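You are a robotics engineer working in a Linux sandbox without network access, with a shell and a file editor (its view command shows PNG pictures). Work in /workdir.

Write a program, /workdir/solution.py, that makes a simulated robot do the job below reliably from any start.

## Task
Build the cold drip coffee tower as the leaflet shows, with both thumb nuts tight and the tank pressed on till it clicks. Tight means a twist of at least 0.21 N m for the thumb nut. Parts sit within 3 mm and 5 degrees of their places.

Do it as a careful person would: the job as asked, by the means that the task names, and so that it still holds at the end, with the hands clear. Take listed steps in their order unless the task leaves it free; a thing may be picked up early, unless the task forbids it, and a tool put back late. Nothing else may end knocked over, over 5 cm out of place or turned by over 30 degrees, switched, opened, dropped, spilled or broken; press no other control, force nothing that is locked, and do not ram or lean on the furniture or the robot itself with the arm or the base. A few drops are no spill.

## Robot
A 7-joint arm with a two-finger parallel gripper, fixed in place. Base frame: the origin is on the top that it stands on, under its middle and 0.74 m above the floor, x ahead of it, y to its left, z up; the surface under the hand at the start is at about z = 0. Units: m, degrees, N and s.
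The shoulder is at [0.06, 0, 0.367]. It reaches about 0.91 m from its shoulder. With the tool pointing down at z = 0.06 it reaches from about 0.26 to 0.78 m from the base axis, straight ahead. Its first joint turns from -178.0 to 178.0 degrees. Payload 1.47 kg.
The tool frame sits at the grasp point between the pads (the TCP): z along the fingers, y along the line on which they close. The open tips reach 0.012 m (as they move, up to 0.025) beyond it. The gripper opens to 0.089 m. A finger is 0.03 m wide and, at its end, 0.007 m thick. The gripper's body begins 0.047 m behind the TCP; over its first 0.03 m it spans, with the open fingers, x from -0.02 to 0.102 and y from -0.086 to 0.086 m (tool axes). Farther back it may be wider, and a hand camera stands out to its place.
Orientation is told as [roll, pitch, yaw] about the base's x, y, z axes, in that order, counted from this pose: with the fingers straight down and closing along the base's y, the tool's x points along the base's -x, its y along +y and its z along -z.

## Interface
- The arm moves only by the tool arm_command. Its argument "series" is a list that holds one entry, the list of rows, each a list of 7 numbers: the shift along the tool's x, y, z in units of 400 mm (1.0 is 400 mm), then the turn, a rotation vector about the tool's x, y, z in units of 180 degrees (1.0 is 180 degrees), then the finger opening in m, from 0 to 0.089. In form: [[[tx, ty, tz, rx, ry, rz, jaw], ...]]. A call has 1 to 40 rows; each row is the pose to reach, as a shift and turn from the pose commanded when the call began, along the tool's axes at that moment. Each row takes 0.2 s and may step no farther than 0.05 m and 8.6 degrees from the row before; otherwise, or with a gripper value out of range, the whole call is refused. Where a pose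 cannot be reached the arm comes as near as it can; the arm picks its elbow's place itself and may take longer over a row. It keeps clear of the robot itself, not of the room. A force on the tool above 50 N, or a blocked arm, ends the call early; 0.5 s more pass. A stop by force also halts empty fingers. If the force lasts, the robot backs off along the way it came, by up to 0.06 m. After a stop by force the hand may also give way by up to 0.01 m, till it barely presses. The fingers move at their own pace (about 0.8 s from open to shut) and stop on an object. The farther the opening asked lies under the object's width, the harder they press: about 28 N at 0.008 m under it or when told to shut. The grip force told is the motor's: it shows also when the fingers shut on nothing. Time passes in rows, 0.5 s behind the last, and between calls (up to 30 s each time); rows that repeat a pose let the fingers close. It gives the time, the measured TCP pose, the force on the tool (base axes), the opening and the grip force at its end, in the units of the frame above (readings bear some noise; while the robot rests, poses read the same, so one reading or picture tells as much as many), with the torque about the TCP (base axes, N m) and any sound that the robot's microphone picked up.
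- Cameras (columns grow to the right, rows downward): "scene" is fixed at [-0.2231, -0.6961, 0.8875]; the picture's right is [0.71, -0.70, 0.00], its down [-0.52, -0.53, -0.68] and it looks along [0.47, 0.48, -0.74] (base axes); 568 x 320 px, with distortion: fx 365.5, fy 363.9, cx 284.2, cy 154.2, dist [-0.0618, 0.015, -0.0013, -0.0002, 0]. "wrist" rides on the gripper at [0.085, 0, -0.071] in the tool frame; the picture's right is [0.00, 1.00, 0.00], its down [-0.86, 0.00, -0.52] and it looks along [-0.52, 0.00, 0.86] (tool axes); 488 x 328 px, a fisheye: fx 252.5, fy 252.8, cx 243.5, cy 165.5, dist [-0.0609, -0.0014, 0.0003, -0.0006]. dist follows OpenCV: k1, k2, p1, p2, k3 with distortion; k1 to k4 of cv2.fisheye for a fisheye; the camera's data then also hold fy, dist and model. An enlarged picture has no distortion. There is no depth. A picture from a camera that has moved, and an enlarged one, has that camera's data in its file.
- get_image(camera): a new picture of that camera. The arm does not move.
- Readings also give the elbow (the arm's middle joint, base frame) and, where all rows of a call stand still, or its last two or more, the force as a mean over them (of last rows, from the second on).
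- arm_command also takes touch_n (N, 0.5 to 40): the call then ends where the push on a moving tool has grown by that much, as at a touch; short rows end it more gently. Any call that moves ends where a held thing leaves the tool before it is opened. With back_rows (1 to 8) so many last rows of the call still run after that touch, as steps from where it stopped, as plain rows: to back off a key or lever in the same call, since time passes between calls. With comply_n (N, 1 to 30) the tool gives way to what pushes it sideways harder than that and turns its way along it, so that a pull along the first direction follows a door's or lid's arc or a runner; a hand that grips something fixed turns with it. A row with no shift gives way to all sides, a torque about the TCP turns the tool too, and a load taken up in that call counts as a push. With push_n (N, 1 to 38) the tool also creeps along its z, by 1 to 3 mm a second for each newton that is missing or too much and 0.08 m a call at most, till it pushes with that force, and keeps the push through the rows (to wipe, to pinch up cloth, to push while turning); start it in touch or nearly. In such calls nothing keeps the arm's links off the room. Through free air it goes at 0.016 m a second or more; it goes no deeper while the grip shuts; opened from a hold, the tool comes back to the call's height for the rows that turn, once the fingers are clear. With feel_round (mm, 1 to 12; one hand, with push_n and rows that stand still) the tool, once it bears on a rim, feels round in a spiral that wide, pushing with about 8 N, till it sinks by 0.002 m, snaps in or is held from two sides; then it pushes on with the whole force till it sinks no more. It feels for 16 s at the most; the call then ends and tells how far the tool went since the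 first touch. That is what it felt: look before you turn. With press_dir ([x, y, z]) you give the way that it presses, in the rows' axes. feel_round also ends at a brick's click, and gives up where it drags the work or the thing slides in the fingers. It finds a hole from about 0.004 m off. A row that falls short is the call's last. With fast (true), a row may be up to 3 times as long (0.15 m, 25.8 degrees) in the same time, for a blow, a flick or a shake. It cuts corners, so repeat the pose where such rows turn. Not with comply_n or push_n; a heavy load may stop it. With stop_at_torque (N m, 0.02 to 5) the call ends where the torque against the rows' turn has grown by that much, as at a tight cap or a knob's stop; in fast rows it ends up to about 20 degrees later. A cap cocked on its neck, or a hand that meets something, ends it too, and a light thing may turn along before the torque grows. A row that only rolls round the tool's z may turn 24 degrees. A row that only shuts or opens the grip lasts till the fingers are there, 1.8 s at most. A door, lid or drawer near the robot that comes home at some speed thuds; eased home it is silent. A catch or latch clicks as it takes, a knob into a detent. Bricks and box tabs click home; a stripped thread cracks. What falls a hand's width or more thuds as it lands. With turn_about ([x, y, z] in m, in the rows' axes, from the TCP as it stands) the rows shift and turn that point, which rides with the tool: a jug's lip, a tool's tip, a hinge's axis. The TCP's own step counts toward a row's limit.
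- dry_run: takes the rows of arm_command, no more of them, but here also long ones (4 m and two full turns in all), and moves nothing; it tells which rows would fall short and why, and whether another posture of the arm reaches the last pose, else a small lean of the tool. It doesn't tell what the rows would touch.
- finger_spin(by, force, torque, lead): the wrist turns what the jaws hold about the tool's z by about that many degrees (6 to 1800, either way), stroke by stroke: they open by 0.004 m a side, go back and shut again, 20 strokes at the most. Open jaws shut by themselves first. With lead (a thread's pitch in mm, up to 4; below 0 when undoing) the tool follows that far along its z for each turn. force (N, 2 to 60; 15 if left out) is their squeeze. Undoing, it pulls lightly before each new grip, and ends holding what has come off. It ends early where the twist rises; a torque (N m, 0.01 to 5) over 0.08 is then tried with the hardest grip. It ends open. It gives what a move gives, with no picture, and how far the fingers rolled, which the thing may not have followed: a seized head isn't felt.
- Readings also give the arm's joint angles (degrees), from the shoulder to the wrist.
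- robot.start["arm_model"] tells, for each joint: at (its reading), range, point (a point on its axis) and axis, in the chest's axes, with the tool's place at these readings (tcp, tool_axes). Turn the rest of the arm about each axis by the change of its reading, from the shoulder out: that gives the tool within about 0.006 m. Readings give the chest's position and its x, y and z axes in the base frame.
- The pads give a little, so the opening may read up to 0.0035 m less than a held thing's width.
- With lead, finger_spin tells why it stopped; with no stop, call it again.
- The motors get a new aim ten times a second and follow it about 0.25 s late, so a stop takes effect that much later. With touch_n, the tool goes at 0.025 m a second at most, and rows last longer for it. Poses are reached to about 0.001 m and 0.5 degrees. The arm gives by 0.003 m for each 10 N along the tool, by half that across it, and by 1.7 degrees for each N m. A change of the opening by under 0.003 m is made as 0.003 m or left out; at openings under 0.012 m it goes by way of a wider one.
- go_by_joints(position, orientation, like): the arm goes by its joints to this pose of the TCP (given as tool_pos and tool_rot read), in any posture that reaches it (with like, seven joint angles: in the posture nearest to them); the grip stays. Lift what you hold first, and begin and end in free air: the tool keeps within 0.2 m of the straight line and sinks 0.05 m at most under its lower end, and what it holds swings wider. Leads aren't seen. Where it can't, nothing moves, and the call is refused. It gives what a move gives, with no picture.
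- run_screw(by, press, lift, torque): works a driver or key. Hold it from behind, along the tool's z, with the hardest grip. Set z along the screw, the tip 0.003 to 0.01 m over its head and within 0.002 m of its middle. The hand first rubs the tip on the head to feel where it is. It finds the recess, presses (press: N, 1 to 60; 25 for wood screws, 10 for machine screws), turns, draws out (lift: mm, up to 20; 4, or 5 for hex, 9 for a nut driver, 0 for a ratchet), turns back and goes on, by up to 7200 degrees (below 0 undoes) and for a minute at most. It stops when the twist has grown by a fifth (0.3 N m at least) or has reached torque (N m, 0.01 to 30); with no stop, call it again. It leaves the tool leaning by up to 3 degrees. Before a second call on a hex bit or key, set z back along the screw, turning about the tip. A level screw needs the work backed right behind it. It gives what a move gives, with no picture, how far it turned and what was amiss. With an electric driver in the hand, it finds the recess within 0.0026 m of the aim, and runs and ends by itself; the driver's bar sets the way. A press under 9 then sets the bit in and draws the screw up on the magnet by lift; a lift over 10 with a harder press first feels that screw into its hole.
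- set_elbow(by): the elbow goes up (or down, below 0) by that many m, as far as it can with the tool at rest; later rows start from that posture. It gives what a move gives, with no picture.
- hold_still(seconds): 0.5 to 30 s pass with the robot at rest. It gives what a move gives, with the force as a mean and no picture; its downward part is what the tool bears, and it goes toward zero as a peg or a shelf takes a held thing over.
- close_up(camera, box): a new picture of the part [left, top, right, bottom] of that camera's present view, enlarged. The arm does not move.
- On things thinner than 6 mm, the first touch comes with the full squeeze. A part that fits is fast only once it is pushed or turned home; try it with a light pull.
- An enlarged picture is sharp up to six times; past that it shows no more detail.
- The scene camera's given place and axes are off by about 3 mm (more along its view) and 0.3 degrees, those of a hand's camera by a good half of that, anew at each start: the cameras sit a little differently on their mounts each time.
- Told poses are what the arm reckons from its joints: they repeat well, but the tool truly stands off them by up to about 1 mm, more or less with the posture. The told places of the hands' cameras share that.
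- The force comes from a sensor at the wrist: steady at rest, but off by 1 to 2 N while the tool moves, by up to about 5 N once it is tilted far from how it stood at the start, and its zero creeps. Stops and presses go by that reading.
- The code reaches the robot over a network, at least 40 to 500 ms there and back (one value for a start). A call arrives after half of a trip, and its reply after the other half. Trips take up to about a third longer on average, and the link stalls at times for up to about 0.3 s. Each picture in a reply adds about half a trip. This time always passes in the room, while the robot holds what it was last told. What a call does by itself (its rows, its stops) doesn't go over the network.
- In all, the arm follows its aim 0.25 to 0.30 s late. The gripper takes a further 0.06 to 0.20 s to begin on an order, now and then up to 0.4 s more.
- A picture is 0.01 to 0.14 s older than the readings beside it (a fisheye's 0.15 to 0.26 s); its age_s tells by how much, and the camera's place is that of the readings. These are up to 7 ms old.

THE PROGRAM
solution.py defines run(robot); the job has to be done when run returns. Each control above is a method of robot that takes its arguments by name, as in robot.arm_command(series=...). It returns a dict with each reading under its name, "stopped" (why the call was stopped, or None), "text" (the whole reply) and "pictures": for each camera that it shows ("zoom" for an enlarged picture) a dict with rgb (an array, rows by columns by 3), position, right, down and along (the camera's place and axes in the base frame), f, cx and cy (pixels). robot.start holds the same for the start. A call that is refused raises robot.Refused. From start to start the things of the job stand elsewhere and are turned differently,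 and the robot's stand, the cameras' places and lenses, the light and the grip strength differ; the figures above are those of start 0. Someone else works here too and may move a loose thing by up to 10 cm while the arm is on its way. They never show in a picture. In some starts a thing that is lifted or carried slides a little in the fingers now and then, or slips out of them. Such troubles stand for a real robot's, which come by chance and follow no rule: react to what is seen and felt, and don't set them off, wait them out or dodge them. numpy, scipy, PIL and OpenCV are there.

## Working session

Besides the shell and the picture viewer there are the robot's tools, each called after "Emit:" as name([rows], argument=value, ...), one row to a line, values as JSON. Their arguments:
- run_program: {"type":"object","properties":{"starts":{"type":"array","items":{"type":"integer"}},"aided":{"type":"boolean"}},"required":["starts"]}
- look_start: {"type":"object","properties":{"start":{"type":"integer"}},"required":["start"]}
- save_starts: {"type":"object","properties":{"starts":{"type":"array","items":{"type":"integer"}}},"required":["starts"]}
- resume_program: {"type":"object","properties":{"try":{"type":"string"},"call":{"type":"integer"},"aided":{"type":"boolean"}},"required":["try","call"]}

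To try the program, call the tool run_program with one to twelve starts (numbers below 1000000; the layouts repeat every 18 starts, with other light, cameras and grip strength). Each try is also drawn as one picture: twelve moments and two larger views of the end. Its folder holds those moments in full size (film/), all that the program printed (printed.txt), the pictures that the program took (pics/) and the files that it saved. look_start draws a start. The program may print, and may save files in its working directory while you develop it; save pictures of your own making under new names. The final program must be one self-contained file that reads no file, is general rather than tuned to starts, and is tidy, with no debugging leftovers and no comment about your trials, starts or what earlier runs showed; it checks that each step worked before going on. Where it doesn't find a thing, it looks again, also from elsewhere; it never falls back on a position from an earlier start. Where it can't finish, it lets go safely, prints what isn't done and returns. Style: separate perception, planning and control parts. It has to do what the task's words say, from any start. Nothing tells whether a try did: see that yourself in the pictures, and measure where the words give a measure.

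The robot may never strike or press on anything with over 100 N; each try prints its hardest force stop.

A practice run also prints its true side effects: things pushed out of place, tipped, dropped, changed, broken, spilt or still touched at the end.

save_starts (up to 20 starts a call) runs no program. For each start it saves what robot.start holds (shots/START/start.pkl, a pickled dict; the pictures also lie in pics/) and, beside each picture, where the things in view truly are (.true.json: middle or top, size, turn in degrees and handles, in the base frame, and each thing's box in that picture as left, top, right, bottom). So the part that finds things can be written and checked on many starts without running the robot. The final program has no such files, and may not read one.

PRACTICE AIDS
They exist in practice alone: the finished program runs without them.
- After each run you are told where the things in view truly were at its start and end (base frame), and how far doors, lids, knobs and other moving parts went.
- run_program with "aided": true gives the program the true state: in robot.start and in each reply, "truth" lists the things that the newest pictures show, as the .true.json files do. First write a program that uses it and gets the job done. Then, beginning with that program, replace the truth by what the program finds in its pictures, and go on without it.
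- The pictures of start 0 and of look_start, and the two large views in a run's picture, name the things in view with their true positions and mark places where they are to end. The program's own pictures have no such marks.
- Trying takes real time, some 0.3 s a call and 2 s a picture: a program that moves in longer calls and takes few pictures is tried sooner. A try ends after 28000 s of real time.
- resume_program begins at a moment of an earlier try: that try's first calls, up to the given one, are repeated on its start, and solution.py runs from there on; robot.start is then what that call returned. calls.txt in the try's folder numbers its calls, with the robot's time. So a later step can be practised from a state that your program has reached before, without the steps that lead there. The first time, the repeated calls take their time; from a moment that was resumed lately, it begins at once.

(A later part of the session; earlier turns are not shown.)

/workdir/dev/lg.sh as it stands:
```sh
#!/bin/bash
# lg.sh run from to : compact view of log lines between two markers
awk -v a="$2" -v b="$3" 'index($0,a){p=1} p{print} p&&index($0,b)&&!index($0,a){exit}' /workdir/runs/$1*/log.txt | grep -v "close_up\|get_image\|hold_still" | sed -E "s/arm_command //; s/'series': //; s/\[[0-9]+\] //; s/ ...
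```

```bash
cd /workdir && dev/lg.sh 023_start122 "STEP 3" "END" 200 | head -150
```

```text
# === STEP 3 wide-hole shelf call 264
# move 0.3s wide-hole shelf [303.3,114.2,25] t0.0 y15.3 hold 0 room 50.0 spot None
265 {'1 rows->[0,0,0,0,0,0,34]'} 446.6 [0.2133,-0.1598,0.3243] [0,0.3,80.2] [0.1,0,-0.1] [0.03,0,-0.02] 0.0345 0.1 mean force: [0.08,0.14,-0.19]
266 go_by_joints {} 450.9 [0.3118,-0.0197,0.2805] [0.2,-0.1,-131.3] [0,0,0] [0.03,-0.02,-0.03] 0.0345 0.0 
267 go_by_joints {} 454.1 [0.2976,0.1349,0.2197] [0.2,0,15.3] [-0.1,0.2,-0.1] [0,-0.04,-0.03] 0.0345 0.1 
268 go_by_joints {} 455.2 [0.298,0.1348,0.1656] [0.2,0.1,15.2] [0.1,0.3,0] [0,-0.01,-0.02] 0.0345 0.1 
# d064 _sight w1.39 ev0.93 len0.93 d [0.3,0.7,-0.5] 0.0deg wide-hole shelf [303.7,114.9,24.5] t0.0 y15.3  T[0.304,0.115,0.025],0)]
271 {'3 rows->[-0.5,0.6,80,-0,0,0,34]','touch_n': 5} 460.8 [0.2983,0.1355,0.0861] [0.3,0,15.1] [-0.1,0.2,0] [0,-0.03,-0.02] 0.0345 0.1 
272 {'1 rows->[0,0,22,0,0,0,34]','touch_n': 5} 462.5 [0.2981,0.1354,0.064] [0.2,0,15.2] [0,0.4,0.1] [-0.03,-0.02,-0.02] 0.0345 0.1 
# d065 _sight w1.28 ev0.83 len0.87 d [0.4,0.3,-0.7] 0.1deg wide-hole shelf [303.7,114.5,24.3] t0.0 y15.4  T[0.304,0.115,0.025],0)]
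275 {'7 rows->[0.1,-0.4,18,-0,0,-0.1,34]','touch_n': 5} 466.5 [0.2981,0.1351,0.0458] [0.2,0.1,15.1] [0,0.2,0] [0,-0.02,-0.02] 0.0345 0.0 
276 {'1 rows->[0,0,0,0,0,0,3.5]'} 467.8 [0.2981,0.1351,0.0458] [0.2,0.1,15.2] [0,0.3,-0.1] [0,-0.04,-0.01] 0.0147 28.3 mean force: [-0.05,0.26,-0.07]
# d066 _gripped w1.21 ev0.85 len0.72 d [-0.5,-0.2,-0] 0.1deg wide-hole shelf [303.3,113.9,25] t0.0 y15.3  T[0.304,0.115,0.025],0)]
# d067 _fit_slid w1.26 ev0.90 len0.71 d [0.2,0,-0.7] 0.5deg wide-hole shelf [303.5,113.9,24.3] t0.5 y15.3  T[0.304,0.115,0.025],0)]
279 {'1 rows->[-0,-0,-18,0,0,0,3.5]'} 470.4 [0.2982,0.1352,0.064] [0.2,0.1,15.2] [-0.2,0.4,-0.5] [-0.02,-0.03,-0.03] 0.0152 0.3 
280 {'1 rows->[-0,-0,-22,0,0,0,3.5]'} 471.3 [0.2981,0.1345,0.0857] [0.2,0.1,15.2] [-0.3,-0.1,-0.6] [0.04,-0.04,-0.01] 0.0147 27.5 
281 {'2 rows->[-0,-0,-80,0,0,0,3.5]'} 472.8 [0.2982,0.135,0.1666] [-0.1,0,15.3] [0.4,0.3,-0.6] [0,0.05,-0.03] 0.0147 28.0 
# d068 _fit_held w0.96 ev0.65 len0.71 d [-0.4,-0.2,-0] 0.0deg wide-hole shelf [303.1,114.2,145.6] t0.2 y15.4  T[0.304,0.115,0.143],2)]
# d069 _fit_slid w1.20 ev0.86 len0.72 d [0.5,-0.1,-3.4] 1.7deg wide-hole shelf [304,114.3,142.2] t1.5 y15.7  T[0.304,0.115,0.143],2)]
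# d070 _fit_held REJECT ev0.62 len0.71 d [0,0,0] 0.0deg wide-hole shelf [303.6,114.4,144.9] t0.3 y15.4  T[0.304,0.115,0.143],2)]
# in hand [0.1,-21.5,28.9] [0.001,-0.026,-1]
284 go_by_joints {} 478.9 [0.5078,0.1712,0.4176] [0,0.1,-26] [0,0.1,-0.2] [0.03,-0.03,-0.02] 0.0147 27.5 
285 go_by_joints {} 480.9 [0.2297,-0.1752,0.3009] [-1.3,0.2,-130.4] [-0.1,0.1,-0.4] [0.01,-0.03,-0.02] 0.0147 28.5 
286 {'2 rows->[0,40,-1,0,0,0,3.5]'} 482.0 [0.2616,-0.2007,0.3017] [-1.4,0.2,-130.3] [-0.1,0.6,-0.3] [-0.04,-0.04,-0.02] 0.0147 27.6 
290 {'3 rows->[-0,-80,2,0,0,0,3.5]'} 485.0 [0.2,-0.1492,0.3015] [-1.4,0.1,-130.2] [-0.3,0.2,-0.4] [-0.01,-0.07,-0.02] 0.0147 28.4 
# d071 _sight_seat w1.46 ev0.98 len0.07 d [1.3,-1.2,-0.1] 1.5deg rods [214.9,-161.8,121.5] t0.0 y51.9  T[0.214,-0.16,0.122],0)]
# d072 _fit_held w1.21 ev0.90 len0.71 d [-0.2,-0.1,-0] 0.0deg wide-hole shelf [182.9,-135,278.2] t0.2 y-129.9  T[0.184,-0.135,0.279],0)]
# d073 _fit_slid w1.24 ev0.92 len0.71 d [-0.3,-0.1,-0.2] 0.7deg wide-hole shelf [182.8,-135,278] t0.7 y-129.8  T[0.184,-0.135,0.279],0)]
# d074 _fit_held w0.97 ev0.67 len0.72 d [0.1,0,-0] 0.1deg wide-hole shelf [183.5,-134.8,280.9] t1.2 y-130.2  T[0.184,-0.135,0.279],0)]
# in hand [0.1,-21.5,28.9] [0.001,-0.026,-1]
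295 {'2 rows->[0.6,41.8,-1,0,-0,-1.5,3.5]'} 489.5 [0.2325,-0.1761,0.301] [-1.6,0.2,-128.8] [0.3,0,-0.7] [0.02,0.01,-0.03] 0.0147 27.9 
296 {'1 rows->[-0,0.6,23.9,0,0,0,3.5]','touch_n': 4} 491.2 [0.2323,-0.1754,0.2773] [-1.5,0.2,-128.8] [-0.1,0.2,-0.3] [0,-0.04,-0.02] 0.0147 27.6 
297 {'9 rows->[-0,0.3,12,0,0,0,3.5]','touch_n': 4} 493.7 [0.2325,-0.176,0.2661] [-1.6,-0.2,-128.8] [1.2,0.5,2.6] [-0.1,0.14,0] 0.0147 27.8 
298 {'3 rows->[-0.1,2.6,102,0,0,0,3.5]','touch_n': 6} 495.1 [0.2323,-0.1756,0.2576] [-1.8,-0.1,-128.9] [0,0.7,-0.5] [-0.01,-0.02,-0.01] 0.0155 28.3 stopped in row 1: TOUCH
299 {'3 rows->[-0.1,2.4,94.2,0,0,0,3.5]','touch_n': 10} 496.4 [0.2322,-0.1757,0.256] [-1.5,0.3,-128.7] [-0.6,1.2,0.6] [0.03,-0.01,0.02] 0.0155 27.8 stopped in row 1: TOUCH
# insert False [0.1,0.1,100.6]
300 {'2 rows->[0.1,-1.2,-45.2,0,0,0,3.5]'} 497.5 [0.2322,-0.1754,0.3016] [-1.4,0.2,-128.8] [0.1,0.3,-0.5] [-0.02,-0.01,-0.02] 0.0155 28.1 
301 go_by_joints {} 498.5 [0.2312,-0.1748,0.3012] [-1.5,0.2,-129.8] [0.1,0.2,-0.4] [0,-0.01,-0.02] 0.0155 28.2 
302 {'2 rows->[0,40,-1,0,0,0,3.5]'} 499.6 [0.2614,-0.2016,0.3009] [-1.5,0.3,-129.8] [0.1,0.2,-0.2] [-0.02,-0.01,-0.02] 0.0155 27.9 
306 {'3 rows->[-0,-80,2,0,0,0,3.5]'} 502.6 [0.1999,-0.1494,0.3011] [-1.4,0.2,-129.8] [-0.2,0.4,-0.1] [-0.02,-0.04,-0.03] 0.0155 27.5 
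# d075 _sight_seat w1.46 ev0.98 len0.07 d [-0.1,-0.1,-0.2] 0.0deg rods [214.8,-161.9,121.4] t0.0 y51.9  T[0.214,-0.16,0.122],0)]
# d076 _fit_held REJECT ev0.53 len0.73 d [0,0,0] 0.0deg wide-hole shelf [182.2,-135.3,277.9] t0.3 y-129.4  T[0.183,-0.135,0.283],11)]
# d077 _fit_slid w1.17 ev0.84 len0.73 d [-0,0.1,3.5] 8.8deg wide-hole shelf [182.2,-135.3,281.4] t8.5 y-129.2  T[0.183,-0.135,0.283],11)]
# d078 _fit_held REJECT ev0.50 len0.72 d [0,0,0] 0.0deg wide-hole shelf [182.6,-135.2,280.6] t1.2 y-129.6  T[0.183,-0.135,0.283],11)]
# in hand [-0.5,-22,25.3] [0.13,0.058,-0.99]
# RECOVER Trouble the wide-hole shelf has slid in the fingers
311 go_by_joints {} 508.8 [0.3552,0.0296,0.2895] [0.7,3.6,-82.3] [0.1,0.1,-0.4] [0,-0.01,-0.02] 0.0155 28.2 
312 go_by_joints {} 510.4 [0.2939,0.3154,0.2199] [3.3,7.4,-36.4] [0,0.2,-0.4] [0.01,-0.02,-0.02] 0.0155 28.3 
313 go_by_joints {} 511.5 [0.2945,0.3144,0.1463] [3.3,7.4,-36.4] [0.3,0.6,-0.5] [-0.05,0,0] 0.0155 27.7 
# d079 _fit_held w1.27 ev0.84 len0.73 d [-0.1,0.3,0] 0.2deg wide-hole shelf [279.6,299.7,125] t0.1 y-36.5  T[0.28,0.3,0.127],3)]
# d080 _fit_slid w1.38 ev0.93 len0.61 d [-0.1,0.2,0.9] 2.6deg wide-hole shelf [279.5,299.6,125.9] t2.7 y-36.5  T[0.28,0.3,0.127],3)]
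# d081 _fit_held REJECT ev0.50 len0.72 d [0,0,0] 0.0deg wide-hole shelf [279.6,299.9,124.3] t8.3 y-36.2  T[0.28,0.3,0.127],3)]
# in hand [-0.5,-22,25.3] [0.13,0.058,-0.99]
316 {'1 rows->[0,0,0,0,0,-0,3.5]'} 514.5 [0.2941,0.3146,0.1465] [3.3,7.4,-36.4] [0.1,0.2,-0.5] [0.01,-0.02,-0.02] 0.0155 27.8 mean force: [0.02,0.21,-0.48]
317 {'3 rows->[-13.8,-6.1,105.1,0,0,0,3.5]','touch_n': 4} 519.5 [0.2948,0.3149,0.0404] [3.3,7.4,-36.4] [0.2,0.2,-0.5] [0.02,0,-0.02] 0.0155 27.5 
318 {'16 rows->[-3.1,-1.4,23.8,0,0,0,3.5]','touch_n': 4} 522.3 [0.2946,0.3149,0.0278] [3.3,7.3,-36.4] [0.4,0,0.3] [0,-0.02,-0.02] 0.0155 27.9 stopped in row 11: TOUCH
319 {'1 rows->[0,0,0,0,0,0,34]'} 523.6 [0.2945,0.3149,0.0278] [3.3,7.3,-36.4] [0.1,0.3,0.1] [-0.02,0,-0.01] 0.0345 0.1 mean force: [0.23,0.28,0.12]
320 {'3 rows->[15.4,6.8,-117.4,0,0,0,34]'} 525.0 [0.2946,0.3143,0.1466] [3.4,7.3,-36.4] [0.3,0.3,-0.4] [0,0.02,-0.02] 0.0345 0.0 
# move 0.2s wide-hole shelf [280,300,5] t0.0 y-36.3 hold 0 room 60.0 spot None
321 go_by_joints {} 526.5 [0.2927,0.3174,0.1464] [0,0.2,-36.4] [0.1,0.2,0] [0,-0.01,-0.02] 0.0345 0.0 
# d082 _sight w1.46 ev0.97 len0.93 d [0.9,0.2,-0.5] 0.5deg wide-hole shelf [280.9,300.2,4.5] t0.0 y-35.8  T[0.28,0.301,0.005],0)]
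324 {'3 rows->[-0.4,0.6,80,0,0,-0.5,34]','touch_n': 5} 532.2 [0.2934,0.3172,0.0656] [-0.1,0.2,-35.8] [0.1,0.3,-0.2] [-0.01,0,-0.02] 0.0345 0.1 
325 {'1 rows->[0,0,22,0,0,0,34]','touch_n': 5} 533.8 [0.2934,0.3174,0.0434] [-0.1,0.2,-35.8] [0,0,0] [0.02,-0.02,-0.03] 0.0345 0.1 
# d083 _sight w1.39 ev0.92 len0.88 d [0.6,0.1,-0.1] 0.5deg wide-hole shelf [280.6,300.1,4.9] t0.0 y-35.7  T[0.28,0.301,0.005],0)]
328 {'7 rows->[0.2,-0.2,18,-0,0,-0,34]','touch_n': 5} 538.0 [0.2932,0.3171,0.0257] [-0.1,0.2,-35.8] [0.2,0,-0.2] [0.03,0,-0.02] 0.0345 0.0 
329 {'1 rows->[0,0,0,0,0,0,3.5]'} 539.3 [0.2932,0.3171,0.0257] [0,0.2,-35.8] [0.2,0.2,-0.1] [0.03,0,-0.02] 0.0147 27.8 mean force: [0.18,0.07,-0.1]
# d084 _gripped w1.33 ev0.89 len0.72 d [-0.2,-0,-0] 0.6deg wide-hole shelf [280,299.5,5] t0.0 y-35.2  T[0.28,0.3,0.005],0)]
# d085 _fit_slid w1.35 ev0.91 len0.71 d [0.2,-0.3,-0.6] 0.2deg wide-hole shelf [280.2,299.3,4.4] t0.2 y-35.1  T[0.28,0.3,0.005],0)]
332 {'1 rows->[-0,0,-18,0,0,0,3.5]'} 542.0 [0.2924,0.3168,0.0439] [-0.1,0.2,-35.8] [0,0.1,-0.3] [0.03,-0.02,-0.02] 0.0147 27.8 
333 {'1 rows->[0,0,-22,0,0,0,3.5]'} 542.9 [0.2935,0.317,0.0657] [0,0.2,-35.8] [0.1,0.2,-0.4] [-0.01,-0.02,-0.03] 0.0147 28.1 
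334 {'2 rows->[-0,0,-80,0,0,0,3.5]'} 544.0 [0.293,0.3173,0.1455] [-0.1,0.2,-35.8] [-0.2,-0.4,-0.5] [0.1,-0.04,-0.03] 0.0147 27.8 
# d086 _fit_held w1.33 ev0.90 len0.72 d [0.1,-0.1,-0] 0.2deg wide-hole shelf [280.4,299.8,124.8] t0.0 y-35.4  T[0.28,0.3,0.125],0)]
# d087 _fit_slid w1.36 ev0.92 len0.71 d [0.2,-0.4,-0.9] 0.3deg wide-hole shelf [280.5,299.5,124] t0.4 y-35.1  T[0.28,0.3,0.125],0)]
# d088 _fit_held w1.36 ev0.92 len0.71 d [-0,-0,-0] 0.0deg wide-hole shelf [280.4,299.6,124.2] t0.2 y-35.2  T[0.28,0.3,0.125],0)]
# in hand [0.5,-21.4,25.7] [0.004,-0,-1]
337 go_by_joints {} 548.5 [0.293,0.3157,0.2201] [3.3,7.2,-36.2] [0.1,-0.1,-0.5] [0.06,-0.01,-0.02] 0.0147 27.6 
338 go_by_joints {} 550.9 [0.3774,0.0267,0.2815] [1.7,2,-82.1] [0.1,0.1,-0.5] [0.02,-0.02,-0.02] 0.0147 28.3 
339 go_by_joints {} 552.4 [0.2305,-0.1745,0.2979] [-0.2,0,-128.8] [0.3,0.1,-0.2] [0.01,0.03,-0.03] 0.0147 28.3 
340 {'1 rows->[0,40,-0,0,0,0,3.5]'} 554.2 [0.2622,-0.1999,0.2987] [-0.1,0.2,-128.8] [0,0.2,-0.4] [0,-0.03,-0.03] 0.0147 27.5 
344 {'2 rows->[-0,-80,0,0,0,0,3.5]'} 557.0 [0.1994,-0.1505,0.298] [0,0.2,-128.8] [0.1,0.2,-0.5] [0.01,-0.02,-0.04] 0.0147 27.7 
# d089 _sight_seat w1.21 ev0.87 len0.07 d [-0.3,-0.1,-0.9] 0.1deg rods [214.5,-162,120.7] t0.0 y51.8  T[0.214,-0.16,0.122],0)]
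# d090 _fit_held w1.24 ev0.90 len0.73 d [-0,-0,-0] 4.5deg wide-hole shelf [182.5,-136.5,277.6] t0.1 y-123.7  T[0.183,-0.137,0.278],0)]
# d091 _fit_slid w1.27 ev0.92 len0.71 d [-0.8,-0.2,-1.1] 4.9deg wide-hole shelf [181.7,-136.7,276.4] t0.7 y-123.3  T[0.183,-0.137,0.278],0)]
# d092 _fit_held w1.29 ev0.94 len0.71 d [-0.2,0.1,-0] 4.6deg wide-hole shelf [182.1,-136.6,276.9] t0.2 y-123.5  T[0.183,-0.137,0.278],0)]
# in hand [0.5,-21.4,25.7] [0.004,-0,-1]
349 {'1 rows->[-0.3,39.8,0.9,0,0,0.1,3.5]'} 561.0 [0.2306,-0.176,0.2973] [-0.1,0.3,-128.8] [0.4,0,-0.5] [0.01,0.03,-0.03] 0.0147 28.0 
350 {'1 rows->[-0.1,0,23.9,0,0,0,3.5]','touch_n': 4} 562.7 [0.2305,-0.1753,0.2741] [-0.1,0.2,-128.8] [0.1,0,-0.4] [0.02,-0.02,-0.02] 0.0147 28.2 
351 {'9 rows->[-0,0,12,0,0,0,3.5]','touch_n': 4} 564.8 [0.2306,-0.1754,0.2689] [-0.1,0.2,-128.8] [-0.1,0.4,0.4] [0.02,-0.02,-0.02] 0.0147 28.2 stopped in row 7: TOUCH
352 {'5 rows->[-0,0,7,0,0,0,3.5]','touch_n': 8} 566.2 [0.2308,-0.1756,0.2687] [-0.1,0.2,-128.8] [0.2,0.3,0.3] [0.05,-0.02,-0.02] 0.0145 27.4 stopped in row 4: TOUCH
353 {'1 rows->[0,-0,-3,0,0,0,3.5]'} 567.2 [0.2307,-0.1756,0.2718] [0,0.2,-128.8] [-0.1,0.1,-0.5] [0.01,-0.04,-0.03] 0.0145 28.0 
354 {'1 rows->[1.2,0,0,0,0,0,3.5]'} 568.1 [0.2304,-0.1743,0.2717] [-0.1,0.2,-128.8] [0,0,-0.5] [0.03,-0.03,-0.03] 0.0145 27.3 
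355 {'7 rows->[-0,0,9.8,0,0,0,3.5]','touch_n': 4} 570.0 [0.2314,-0.1747,0.2686] [-0.1,0.2,-128.8] [0.2,0,0] [0,0,-0.02] 0.0145 28.3 stopped in row 5: TOUCH
356 {'5 rows->[-0,0,6.7,0,0,0,3.5]','touch_n': 8} 571.4 [0.2315,-0.1748,0.2685] [-0.1,0.2,-128.8] [0.3,-0.1,0.2] [0.01,0,-0.01] 0.0145 27.6 stopped in row 4: TOUCH
357 {'1 rows->[0,-0,-3.2,0,0,0,3.5]'} 572.3 [0.2314,-0.1747,0.2715] [0,0.2,-128.8] [0.1,0,-0.6] [0.03,-0.01,-0.02] 0.0145 28.0 
358 {'1 rows->[-2.4,0,-0,0,0,0,3.5]'} 573.2 [0.2293,-0.1764,0.2714] [-0.1,0.2,-128.8] [0.1,0.1,-0.4] [0.01,-0.02,-0.02] 0.0145 28.0 
359 {'7 rows->[-0,0,9.8,0,0,0,3.5]','touch_n': 4} 574.9 [0.2295,-0.1765,0.2685] [-0.1,0.2,-128.8] [0.1,-0.1,-0.1] [0.06,-0.04,-0.03] 0.0145 27.8 stopped in row 5: TOUCH
360 {'5 rows->[-0,0,6.6,0,0,0,3.5]','touch_n': 8} 576.4 [0.2297,-0.1767,0.2685] [-0.1,0.2,-128.8] [0.1,0.1,0.7] [0.1,-0.06,-0.01] 0.0145 28.4 stopped in row 4: TOUCH
361 {'1 rows->[0,-0,-3.2,0,0,0,3.5]'} 577.3 [0.2295,-0.1768,0.2716] [0,0.2,-128.8] [0,-0.1,-0.5] [0.03,-0.03,-0.03] 0.0145 27.3 
362 {'1 rows->[1.8,1,0,0,0,0,3.5]'} 578.2 [0.2315,-0.1755,0.2712] [-0.1,0.2,-128.8] [0.1,-0.2,-0.5] [0.06,-0.03,-0.03] 0.0145 28.2 
363 {'7 rows->[-0,0,9.8,0,0,0,3.5]','touch_n': 4} 580.1 [0.2317,-0.1756,0.2686] [-0.1,0.2,-128.8] [0.3,-0.2,0] [0.07,-0.03,-0.03] 0.0145 27.4 stopped in row 6: TOUCH
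364 {'5 rows->[-0,0,6.7,0,0,0,3.5]','touch_n': 8} 581.5 [0.2319,-0.1757,0.2686] [-0.1,0.2,-128.8] [0,0.2,0.9] [0.01,0.08,-0.05] 0.0147 27.6 stopped in row 4: TOUCH
365 {'1 rows->[0,-0,-3.1,0,0,0,3.5]'} 582.5 [0.2318,-0.1759,0.2714] [0,0.2,-128.8] [0.1,0,-0.7] [0.02,-0.02,-0.02] 0.0147 27.9 
366 {'1 rows->[-0,-2.1,0,0,0,0,3.5]'} 583.4 [0.2297,-0.1742,0.2711] [0,0.2,-128.8] [0.1,-0.1,-0.5] [0.04,-0.03,-0.02] 0.0147 28.6 
367 {'7 rows->[-0,0,9.8,0,0,0,3.5]','touch_n': 4} 585.1 [0.2295,-0.1741,0.2684] [-0.1,0.2,-128.8] [0,0.2,0.2] [0.05,-0.02,-0.04] 0.0147 27.9 stopped in row 5: TOUCH
368 {'5 rows->[-0,0,6.5,0,0,0,3.5]','touch_n': 8} 586.7 [0.2297,-0.1743,0.2684] [-0.1,0.2,-128.8] [0,0.2,0.4] [0.05,0.01,-0.04] 0.0147 27.9 stopped in row 5: TOUCH
369 {'1 rows->[0,-0,-3.3,0,0,0,3.5]'} 587.6 [0.2299,-0.1745,0.2718] [0,0.2,-128.8] [0.1,-0.2,-0.4] [0.05,-0.03,-0.03] 0.0147 28.2 
370 {'1 rows->[-1.2,2.1,-0,0,0,0,3.5]'} 588.5 [0.2311,-0.1763,0.2713] [-0.1,0.2,-128.8] [0.1,-0.1,-0.5] [0.04,-0.02,-0.03] 0.0147 28.2 
371 {'7 rows->[-0,0,9.8,0,0,0,3.5]','touch_n': 4} 590.3 [0.2313,-0.1764,0.2685] [-0.1,0.2,-128.8] [0.3,0.2,0.2] [0.01,0.02,-0.04] 0.0147 27.6 stopped in row 6: TOUCH
372 {'5 rows->[-0,0,6.6,0,0,0,3.5]','touch_n': 8} 591.9 [0.2313,-0.1769,0.2683] [-0.1,0.2,-128.8] [0.1,0.2,0.2] [0,0.01,-0.04] 0.0147 27.7 stopped in row 5: TOUCH
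373 {'1 rows->[0,-0,-3.4,0,0,0,3.5]'} 592.8 [0.231,-0.1766,0.2713] [-0.1,0.2,-128.8] [0.4,0.3,-0.6] [-0.01,0.03,-0.02] 0.0147 27.2 
374 {'1 rows->[-0,-2.1,0,0,0,0,3.5]'} 593.7 [0.2291,-0.1753,0.2722] [0,0.2,-128.8] [-0.1,0.1,-0.6] [0.01,-0.04,-0.02] 0.0147 28.1 
375 {'7 rows->[-0,0,9.8,0,0,0,3.5]','touch_n': 4} 595.5 [0.2292,-0.175,0.2682] [-0.1,0.2,-128.8] [0.3,0,-0.1] [0.02,0.01,-0.02] 0.0147 27.0 stopped in row 5: TOUCH
376 {'5 rows->[-0,0,6.3,0,0,0,3.5]','touch_n': 8} 597.0 [0.2295,-0.1754,0.2682] [-0.1,0.2,-128.8] [0.1,0.2,0.3] [0.06,-0.02,-0.02] 0.0147 27.6 stopped in row 4: TOUCH
377 {'1 rows->[0,-0,-3.5,0,0,0,3.5]'} 598.0 [0.2291,-0.1753,0.2715] [0,0.2,-128.8] [0.3,-0.1,-0.5] [0.04,0.01,-0.03] 0.0147 27.4 
378 {'1 rows->[2.4,2.1,0,0,0,0,3.5]'} 598.9 [0.2323,-0.1749,0.2713] [-0.1,0.2,-128.8] [0.1,-0.1,-0.5] [0.04,0,-0.02] 0.0147 27.8 
379 {'7 rows->[-0,0,9.8,0,0,0,3.5]','touch_n': 4} 600.6 [0.2326,-0.1751,0.268] [-0.1,0.2,-128.8] [0.1,-0.2,0.1] [0.06,-0.05,-0.03] 0.0147 27.8 stopped in row 6: TOUCH
380 {'5 rows->[-0,0,6.1,0,0,0,3.5]','touch_n': 8} 602.1 [0.2327,-0.1752,0.268] [-0.1,0.2,-128.8] [0.3,-0.2,-0.1] [0,0.02,0] 0.0147 27.9 stopped in row 4: TOUCH
381 {'1 rows->[0,-0,-3.7,0,0,0,3.5]'} 603.0 [0.2324,-0.1748,0.2724] [0,0.2,-128.8] [0,-0.2,-0.5] [0.05,-0.04,-0.02] 0.0147 27.5 
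382 {'1 rows->[-0,-2.1,0,0,0,0,3.5]'} 603.9 [0.2309,-0.1734,0.2717] [0,0.2,-128.8] [0,-0.2,-0.6] [0.05,-0.03,-0.03] 0.0147 28.0 
383 {'7 rows->[-0,0,9.8,0,0,0,3.5]','touch_n': 4} 605.6 [0.2306,-0.1737,0.2682] [-0.1,0.2,-128.8] [0,0.2,0.3] [0.03,0,-0.02] 0.0147 27.8 stopped in row 5: TOUCH
384 {'5 rows->[-0,0,6.3,0,0,0,3.5]','touch_n': 8} 607.3 [0.231,-0.1741,0.2681] [-0.1,0.2,-128.8] [0,0.3,0.2] [0.02,0.01,-0.03] 0.0147 28.2 stopped in row 5: TOUCH
385 {'1 rows->[0,-0,-3.6,0,0,0,3.5]'} 608.2 [0.231,-0.1739,0.2716] [0,0.2,-128.8] [0.2,-0.1,-0.6] [0.04,0,-0.03] 0.0147 27.7 
386 {'1 rows->[0.6,1,0,0,0,0,3.5]'} 609.1 [0.2322,-0.1735,0.2722] [-0.1,0.2,-128.8] [0.3,-0.2,-0.6] [0.06,0,-0.03] 0.0147 28.4 
387 {'7 rows->[-0,0,9.8,0,0,0,3.5]','touch_n': 4} 610.9 [0.2322,-0.1737,0.2682] [-0.1,0.2,-128.8] [-0.1,0,0.5] [0,0.02,-0.04] 0.0147 27.9 stopped in row 5: TOUCH
388 {'5 rows->[-0,0,6.3,0,0,0,3.5]','touch_n': 8} 612.5 [0.2322,-0.1741,0.2682] [-0.1,0.2,-128.8] [0.4,-0.1,0] [0,0.02,-0.01] 0.0147 27.9 stopped in row 5: TOUCH
389 {'1 rows->[0,-0,-3.5,0,0,0,3.5]'} 613.4 [0.2319,-0.1736,0.271] [0,0.2,-128.8] [0.2,-0.1,-0.6] [0.03,-0.01,-0.03] 0.0147 27.8 
390 {'1 rows->[-4.2,1,-0,0,0,0,3.5]'} 614.3 [0.2303,-0.1771,0.2719] [-0.1,0.2,-128.8] [0.2,0,-0.6] [0.02,-0.01,-0.03] 0.0147 27.8 
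391 {'7 rows->[-0,0,9.8,0,0,0,3.5]','touch_n': 4} 616.0 [0.2305,-0.1775,0.2682] [-0.1,0.2,-128.8] [0.2,-0.1,0.2] [0.02,0.02,-0.03] 0.0147 27.9 stopped in row 5: TOUCH
392 {'5 rows->[-0,0,6.3,0,0,0,3.5]','touch_n': 8} 617.5 [0.2302,-0.1779,0.2681] [-0.1,0.2,-128.8] [0.4,-0.2,0] [0.02,0.01,-0.02] 0.0147 27.9 stopped in row 4: TOUCH
393 {'1 rows->[0,-0,-3.6,0,0,0,3.5]'} 618.5 [0.2299,-0.1776,0.2713] [0,0.2,-128.8] [0.1,-0.1,-0.6] [0.02,-0.02,-0.03] 0.0147 28.5 
394 {'1 rows->[-0,-2.1,0,0,0,0,3.5]'} 619.4 [0.2284,-0.1762,0.2713] [-0.1,0.2,-128.8] [-0.1,-0.1,-0.4] [0.03,-0.04,-0.03] 0.0147 28.4 
395 {'7 rows->[-0,0,9.8,0,0,0,3.5]','touch_n': 4} 621.0 [0.2283,-0.1761,0.2682] [-0.1,0.2,-128.8] [0.1,0,0] [0.02,0,-0.03] 0.0147 27.6 stopped in row 5: TOUCH
396 {'5 rows->[-0,0,6.3,0,0,0,3.5]','touch_n': 8} 622.6 [0.2286,-0.1764,0.2682] [-0.1,0.2,-128.8] [0.4,-0.1,0.1] [0.07,-0.03,-0.04] 0.0147 27.6 stopped in row 4: TOUCH
397 {'1 rows->[0,-0,-3.5,0,0,0,3.5]'} 623.5 [0.2284,-0.1764,0.2716] [0,0.2,-128.8] [0.3,-0.2,-0.6] [0.05,0,-0.03] 0.0147 28.3 
398 {'1 rows->[-0.6,1,-0,0,0,0,3.5]'} 624.4 [0.2284,-0.1773,0.2714] [-0.1,0.2,-128.8] [0.1,-0.1,-0.6] [0.03,-0.02,-0.03] 0.0147 28.0 
399 {'7 rows->[-0,0,9.8,0,0,0,3.5]','touch_n': 4} 626.1 [0.2284,-0.1773,0.2681] [-0.1,0.2,-128.8] [0.1,0,0.1] [0.05,0.01,-0.03] 0.0147 27.2 stopped in row 5: TOUCH
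400 {'5 rows->[-0,0,6.2,0,0,0,3.5]','touch_n': 8} 627.8 [0.2288,-0.1777,0.268] [-0.1,0.2,-128.8] [0,0.1,0.3] [0.02,0.03,-0.04] 0.0147 28.1 stopped in row 5: TOUCH
401 {'1 rows->[0,-0,-3.7,0,0,0,3.5]'} 628.7 [0.2288,-0.1775,0.2721] [0,0.2,-128.8] [0.1,-0.2,-0.8] [0.05,-0.03,-0.03] 0.0147 27.9 
402 {'1 rows->[2.4,2.1,0,0,0,0,3.5]'} 629.6 [0.2318,-0.1766,0.2717] [-0.1,0.2,-128.8] [0.2,-0.3,-0.8] [0.06,-0.01,-0.03] 0.0147 27.8 
403 {'7 rows->[-0,0,9.8,0,0,0,3.5]','touch_n': 4} 631.4 [0.2321,-0.1771,0.2678] [-0.1,0.2,-128.8] [0.1,0.1,0.1] [0.03,0.01,-0.03] 0.0147 28.4 stopped in row 5: TOUCH
404 {'4 rows->[-0,0,5.9,0,0,0,3.5]','touch_n': 8} 632.9 [0.2324,-0.1774,0.2678] [-0.1,0.2,-128.8] [0.3,-0.2,0] [0.02,0.01,-0.01] 0.0147 27.8 stopped in row 4: TOUCH
405 {'1 rows->[0,-0,-3.9,0,0,0,3.5]'} 633.8 [0.2319,-0.1768,0.2719] [-0.1,0.2,-128.8] [0.1,-0.1,-0.7] [0.03,-0.03,-0.03] 0.0147 28.1 
406 {'1 rows->[-0,-4.2,0,0,0,0,3.5]'} 634.7 [0.2286,-0.174,0.2716] [-0.1,0.2,-128.8] [0.1,-0.1,-0.7] [0.03,-0.03,-0.03] 0.0147 27.9 
407 {'7 rows->[-0,0,9.8,0,0,0,3.5]','touch_n': 4} 636.6 [0.2287,-0.174,0.2683] [-0.1,0.2,-128.8] [0,-0.1,0.4] [0.08,-0.06,-0.03] 0.0147 27.7 stopped in row 6: TOUCH
408 {'5 rows->[-0,0,6.4,0,0,0,3.5]','touch_n': 8} 638.0 [0.2289,-0.1742,0.2683] [-0.1,0.2,-128.8] [0.3,0,0.2] [-0.02,0,-0.01] 0.0147 27.7 stopped in row 4: TOUCH
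409 {'1 rows->[0,-0,-3.4,0,0,0,3.5]'} 638.9 [0.2288,-0.1741,0.2712] [0,0.2,-128.8] [0.1,-0.1,-0.3] [0.03,-0.01,-0.03] 0.0147 28.1 
410 {'1 rows->[1.2,4.2,0,0,0,0,3.5]'} 639.9 [0.2323,-0.1759,0.2709] [-0.1,0.2,-128.8] [0.1,-0.1,-0.5] [0.02,-0.02,-0.03] 0.0147 28.3 
411 {'7 rows->[-0,0,9.8,0,0,0,3.5]','touch_n': 4} 641.5 [0.2328,-0.1762,0.268] [-0.1,0.2,-128.8] [0,0.1,0] [0.02,-0.02,-0.03] 0.0147 27.9 stopped in row 5: TOUCH
412 {'5 rows->[-0,0,6.1,0,0,0,3.5]','touch_n': 8} 643.2 [0.233,-0.1761,0.268] [-0.1,0.2,-128.8] [0.3,0,-0.2] [-0.01,0,-0.02] 0.0147 28.2 stopped in row 5: TOUCH
413 {'1 rows->[0,-0,-3.7,0,0,0,3.5]'} 644.1 [0.2327,-0.1759,0.272] [-0.1,0.2,-128.8] [0,0,-0.7] [0.02,-0.04,-0.02] 0.0147 27.8 
```

```bash
cd /workdir && dev/lg.sh 023_start122 "STEP 3" "END" 190 | awk '/insert False/{n++} n>=2' | grep -v "^[0-9]* {'[0-9]* rows->\[-\?0,0,[0-9.]*,0,0,0,3.5\]','touch_n': [48]}\|^[0-9]* {'1 rows->\[[-0-9.]*,[-0-9.]*,[-0-9.]*,0,0,0,3.5\]'}" | head -70
```

```text
# insert False [-2.5,0.6,116.1]
426 go_by_joints {} 660.7 [0.2306,-0.176,0.299] [0,0.2,-128.8] [0,0,-0.5] [0.01,-0.04,-0.03] 0.0147 28.4 
431 {'2 rows->[-0,-80,0,0,0,0,3.5]'} 664.4 [0.1994,-0.1505,0.2985] [0,0.2,-128.8] [0.2,-0.1,-0.6] [0.04,-0.02,-0.03] 0.0147 28.1 
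# d093 _sight_seat w1.14 ev0.84 len0.07 d [0.2,0.2,-0.2] 0.1deg rods [214.7,-161.8,121.4] t0.0 y51.7  T[0.214,-0.16,0.122],0)]
# d094 _fit_held w1.22 ev0.87 len0.73 d [-0.8,-0.2,0] 5.2deg wide-hole shelf [182.3,-137,277.7] t0.1 y-123.0  T[0.183,-0.137,0.279],2)]
# d095 _fit_slid w1.24 ev0.89 len0.76 d [-0.8,-0.3,-0.2] 5.5deg wide-hole shelf [182.2,-137,277.5] t1.5 y-122.8  T[0.183,-0.137,0.279],2)]
# d096 _fit_held w1.19 ev0.84 len0.74 d [-0.6,-0.2,0] 5.2deg wide-hole shelf [182.2,-137,277] t0.2 y-122.8  T[0.183,-0.137,0.279],2)]
# in hand [-0.1,-21.8,25.7] [0.004,-0,-1]
436 {'2 rows->[-1.3,40.2,0.2,-0,0,5.3,3.5]'} 668.8 [0.2298,-0.1769,0.2981] [-0.1,0.4,-134.2] [-0.1,-0.1,-0.3] [0.03,-0.05,-0.04] 0.0147 27.8 
437 {'1 rows->[-0.1,0,23.9,0,0,0,3.5]','touch_n': 4} 670.4 [0.2297,-0.1767,0.2747] [-0.1,0.5,-134.2] [0.1,0,-0.5] [0.02,-0.03,-0.03] 0.0147 28.0 
441 {'1 rows->[0.7,0,-0,0,0.4,-0.1,3.5]'} 676.1 [0.2302,-0.176,0.2695] [-0.1,0.9,-134.3] [0.1,0,-0.5] [0.02,-0.03,-0.03] 0.0147 28.0 
442 {'1 rows->[0.6,0.8,-2.1,-0.1,-0.7,-0.2,3.5]'} 677.0 [0.2317,-0.1758,0.2717] [0.1,0,-133.8] [0.1,0,-0.8] [0.03,-0.02,-0.04] 0.0147 28.2 
444 {'3 rows->[-0.4,0,103.8,0,0,0,3.5]','touch_n': 6} 681.0 [0.2318,-0.1769,0.2541] [0.2,-0.3,-133.7] [-1.4,-1.5,0.3] [-0.1,0.06,0] 0.0152 28.4 stopped in row 1: TOUCH
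445 {'3 rows->[-0.4,0,93.5,0,0,0,3.5]','touch_n': 10} 682.2 [0.232,-0.1769,0.2535] [0.1,-0.6,-133.7] [-0.3,-0.3,0.4] [0.04,-0.04,-0.03] 0.0152 27.7 stopped in row 1: TOUCH
# insert False [1.6,0.1,100.9]
446 {'2 rows->[0.2,-0,-45,0,0,0,3.5]'} 684.1 [0.2322,-0.1774,0.2991] [0.4,0,-133.7] [0.1,0,-14] [-0.16,-0.14,-0.03] 0.0145 28.1 
# RECOVER Trouble the wide-hole shelf does not go onto its seat
448 go_by_joints {} 688.0 [0.3389,-0.0826,0.303] [1,0.9,-106] [-0.3,-1.3,-3.4] [0.15,0.01,-0.04] 0.0027 0.1 stopped: the held thing left the tool; the commanded pose is now the measured one
# !! _by_joints Trouble the arm was stopped: the held thing left the tool; the commanded pose is now the measured one
# !! travel Trouble the arm was stopped: the held thing left the tool; the commanded pose is now the measured one
# !! _recover Trouble the arm was stopped: the held thing left the tool; the commanded pose is now the measured one
# RECOVER Trouble the arm was stopped: the held thing left the tool; the commanded pose is now the measured one
450 {'1 rows->[0,0,0,0,0,0,25.5]'} 691.2 [0.3378,-0.0843,0.3034] [1.4,0.6,-106.6] [0.2,-0.1,-0.2] [0.03,-0.01,-0.02] 0.0255 0.0 mean force: [0.11,-0.02,-0.33]
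451 {'1 rows->[0.6,0.6,-35.4,0,0,0,25.5]'} 692.1 [0.3373,-0.0833,0.3392] [1.5,0.6,-106.5] [0.1,0,-0.2] [0.02,-0.03,-0.03] 0.0255 0.0 
452 {'1 rows->[0,0,0,0,0,0,89]'} 693.9 [0.3374,-0.0835,0.3389] [1.4,0.6,-106.6] [0,0,-0.3] [0.02,-0.03,-0.04] 0.0887 0.0 mean force: [0.04,-0.06,-0.31]
453 go_by_joints {} 698.4 [0.3008,-0.1332,0.3296] [0.2,14.9,73.1] [0,0,-0.4] [0.02,-0.01,-0.03] 0.0887 0.1 
456 go_by_joints {} 702.7 [0.3723,-0.0955,0.3293] [0,14.9,163] [0.1,-0.3,0] [0.04,-0.01,-0.03] 0.0887 0.0 
459 go_by_joints {} 707.1 [0.3343,-0.0249,0.3294] [0.1,14.9,-106.7] [0,-0.1,-0.4] [0.04,-0.04,-0.02] 0.0887 0.1 
# guess 1.2s 3 False wide-hole shelf [328,29.2,24.9] t0.0 y15.8; thumb nut [367.3,-164.9,7.5] t0.0 y-0.0 d097
462 go_by_joints {} 713.2 [0.3994,-0.1828,0.2689] [0,14.8,151.5] [0.2,0.1,-0.2] [-0.01,0.01,-0.03] 0.0887 0.1 
# d098 identify 2.4s [367,-165,7] thumb nut [366.8,-165,6.7] t0.0 y-0.0 ev0.00
465 go_by_joints {} 719.6 [0.4433,0.041,0.289] [-0.1,0.1,-173.9] [0.1,0,-0.4] [0.01,-0.02,-0.02] 0.0887 0.0 
# d099 identify 5.0s [328,29,25] small-hole shelf [326.5,28.9,24.9] t0.0 y15.4 ev0.00
# guess 0.5s 1 False  d100
# guess 0.5s 1 True  d101
# guess 0.5s 3 False something [439.3,-132.9,14.9] t0.0 y-0.0; something [313.6,-29.5,5] t0.0 y-0.0; something [394.9,77.2,25] t0.0 y-0.0 
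468 go_by_joints {} 730.4 [0.4724,-0.1437,0.2693] [0.2,14.9,160.8] [0.3,-0.2,0] [0.03,0.01,-0.02] 0.0887 0.1 
# d102 identify 1.5s [439,-133,15] 
# d103 identify 2.1s [314,-30,5] 
472 go_by_joints {} 737.7 [0.4261,0.0853,0.2697] [0.2,15,-167] [0.2,0.1,0.1] [-0.01,-0.01,-0.02] 0.0887 0.2 
# d104 identify 1.7s [395,77,25] 
475 go_by_joints {} 743.5 [0.4136,-0.217,0.2998] [1.4,10.7,175] [0.6,0.5,-0.3] [-0.08,0.04,-0.05] 0.0887 0.1 
476 go_by_joints {} 746.1 [0.1754,-0.4356,0.3301] [-0.6,10.4,158.6] [0.3,0.1,-0.1] [0,0.01,-0.03] 0.0887 0.1 
477 go_by_joints {} 747.9 [-0.1728,-0.4234,0.3592] [-0.1,15.1,143.6] [0.2,-0.3,-0.3] [0.01,0.02,-0.04] 0.0887 0.0 
480 go_by_joints {} 751.9 [-0.2177,-0.3917,0.4179] [-0.2,0.1,149.9] [0.3,0,-0.4] [0.01,0.02,-0.03] 0.0887 0.0 
481 go_by_joints {} 753.8 [-0.0559,-0.2953,0.3592] [-0.1,14.9,105.1] [0,0,0.2] [0.02,-0.01,-0.03] 0.0887 0.0 
484 go_by_joints {} 757.9 [-0.1594,-0.4268,0.4176] [-0.1,0.2,108.2] [0.1,0.1,-0.2] [0,0,-0.03] 0.0887 0.2 
485 go_by_joints {} 759.7 [0.0785,-0.6277,0.3588] [-0.1,14.9,175.5] [0.4,0.2,-0.2] [-0.03,0.01,-0.04] 0.0887 0.1 
488 go_by_joints {} 764.1 [0.2278,-0.4555,0.3599] [-0.1,15,-167.6] [0.3,0,0] [0,0.02,-0.01] 0.0887 0.1 
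491 go_by_joints {} 768.2 [0.2659,-0.2914,0.3793] [0.3,-0.1,148.8] [0,-0.2,-0.3] [0.04,-0.02,-0.02] 0.0887 0.0 
494 go_by_joints {} 772.1 [0.3673,-0.2761,0.3595] [0.3,15.1,-140.9] [0.3,-0.1,-0.1] [0.01,0.01,0] 0.0887 0.1 
497 go_by_joints {} 776.0 [0.4936,-0.104,0.359] [0.1,15.1,-111.7] [0,-0.1,-0.3] [0.03,-0.03,-0.01] 0.0887 0.1 
500 go_by_joints {} 779.1 [0.6232,0.0547,0.3594] [0,15,-91.1] [0.4,-0.2,-0.2] [0.06,0.03,0.02] 0.0887 0.1 
503 go_by_joints {} 783.2 [0.3485,0.2799,0.3597] [-0.2,14.9,-55.3] [0,0.1,-0.5] [0.03,-0.03,-0.01] 0.0887 0.0 
506 go_by_joints {} 787.6 [0.1712,0.25,0.3796] [0.1,-0.1,-67] [0.2,-0.1,-0.4] [0.03,0,-0.02] 0.0887 0.1 
# guess 2.1s 1 False wide-hole shelf [338.6,-105.5,5] t0.0 y50.1 d105
509 go_by_joints {} 793.9 [0.3199,0.1347,0.3231] [-3.3,7.7,-87.4] [0.1,-0.1,-0.3] [0.04,0,-0.01] 0.0887 0.1 
510 go_by_joints {} 795.6 [0.3526,-0.0703,0.2693] [0.1,15,-110.4] [0.2,0.3,-0.3] [-0.02,-0.01,-0.01] 0.0887 0.1 
# d106 identify 2.4s [339,-105,5] 
# guess 2.4s 1 False wide-hole shelf [332.3,-126.4,5] t0.0 y38.2 d107
513 go_by_joints {} 803.3 [0.3481,-0.0917,0.2692] [0.1,15.1,-114.9] [0.1,0,-0.3] [0.01,-0.02,0] 0.0887 0.1 
# d108 identify 2.5s [332,-126,5] 
# guess 2.1s 1 True wide-hole shelf [314.6,-140.3,5] t0.0 y37.6 d109
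516 go_by_joints {} 810.8 [0.333,-0.107,0.2694] [0.1,15.1,-119] [0.2,0,-0.2] [-0.01,0,-0.01] 0.0887 0.0 
# d110 identify 2.2s [315,-140,5] 
# guess 1.4s 3 False something [439.9,-135.1,14.9] t0.0 y0.0; something [562.1,78.5,14.9] t0.0 y0.0; something [302.2,-155.4,5] t0.0 y-0.0 
519 go_by_joints {} 818.1 [0.3397,-0.1473,0.2695] [-0.1,15.1,-167.7] [0.2,0,-0.1] [-0.01,0,-0.01] 0.0887 0.0 
# d111 identify 2.0s [302,-155,5] 
522 go_by_joints {} 823.6 [0.452,-0.1017,0.2697] [0.1,14.8,-109.4] [0.2,0.3,-0.2] [-0.04,0,-0.01] 0.0887 0.0 
# d112 identify 1.3s [440,-135,15] 
```

```bash
cd /workdir && for r in runs/021_* runs/023_*; do echo -n "$(basename $r): "; awk '/=== STEP 3 /{p=1} /=== STEP 4 /{p=0} p' $r/log.txt | grep "# insert" | tr '\n' ' '; echo -n " | small: "; awk '/=== STEP 8 /{p=1} /=== STEP 9 /{p=0} p' $r/log.txt | grep "# insert" | tr '\n' ' '; echo; done | sed 's/# insert //g'
```

```text
021_start100: True [0.3, 1.1, -1.6]  | small: True [0.2, 0.5, -0.7] 
021_start101: True [0.3, 0.3, -1.2]  | small: True [-0.3, 0.1, -0.6] 
021_start102: True [0.6, 0.5, -2.4]  | small: True [0.5, -0.8, -1.2] 
021_start104: False [2.4, -1.3, 102.5] False [-2.1, 0.3, 114.5] True [-1.0, 0.3, -0.5]  | small: True [0.5, -0.4, -1.5] 
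021_start106: True [0.6, 0.2, 0.4]  | small: 
021_start107: True [0.4, -0.6, 0.0]  | small: True [0.4, -0.3, -0.6] 
021_start92: True [0.6, -0.3, -1.3]  | small: 
021_start94: False [-1.2, -2.1, 112.8] False [-1.2, -2.0, 112.8] True [-0.4, -0.3, -0.0]  | small: True [-0.0, -0.8, -1.1] 
021_start95: True [0.1, 0.1, -0.8]  | small: True [0.0, -0.4, -1.5] 
021_start96: True [0.7, -0.2, -1.6]  | small: True [0.5, -0.4, -1.8] 
021_start98: True [0.0, 0.2, -0.7]  | small: True [-0.0, 0.2, -1.8] 
021_start99: True [-0.1, 0.1, 0.2]  | small: True [0.4, 0.2, -0.4] 
023_start108: True [-0.0, -0.4, 0.8]  | small: True [0.2, 0.1, -1.0] 
023_start109: True [0.8, -0.3, 0.4]  | small: True [-0.0, -0.6, -0.4] 
023_start110: True [0.2, -0.5, -1.1]  | small: 
023_start111:  | small: 
023_start113: True [0.1, 0.5, -3.3]  | small: True [0.1, -0.3, -0.7] 
023_start115:  | small: 
023_start117: True [-0.1, -0.6, -0.6]  | small: 
023_start119: True [0.2, -0.4, -0.6]  | small: True [0.3, -0.7, -1.5] 
023_start121: False [0.5, 0.4, 106.8] True [0.3, -0.1, 0.5]  | small: True [0.6, -0.1, -0.8] 
023_start122: False [0.1, 0.1, 100.6] False [-2.5, 0.6, 116.1] False [1.6, 0.1, 100.9]  | small: 
023_start123: True [0.3, -0.9, -1.4]  | small: True [0.4, -0.3, -0.6] 
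023_start124:  | small: True [0.2, 0.7, -0.0] 
```

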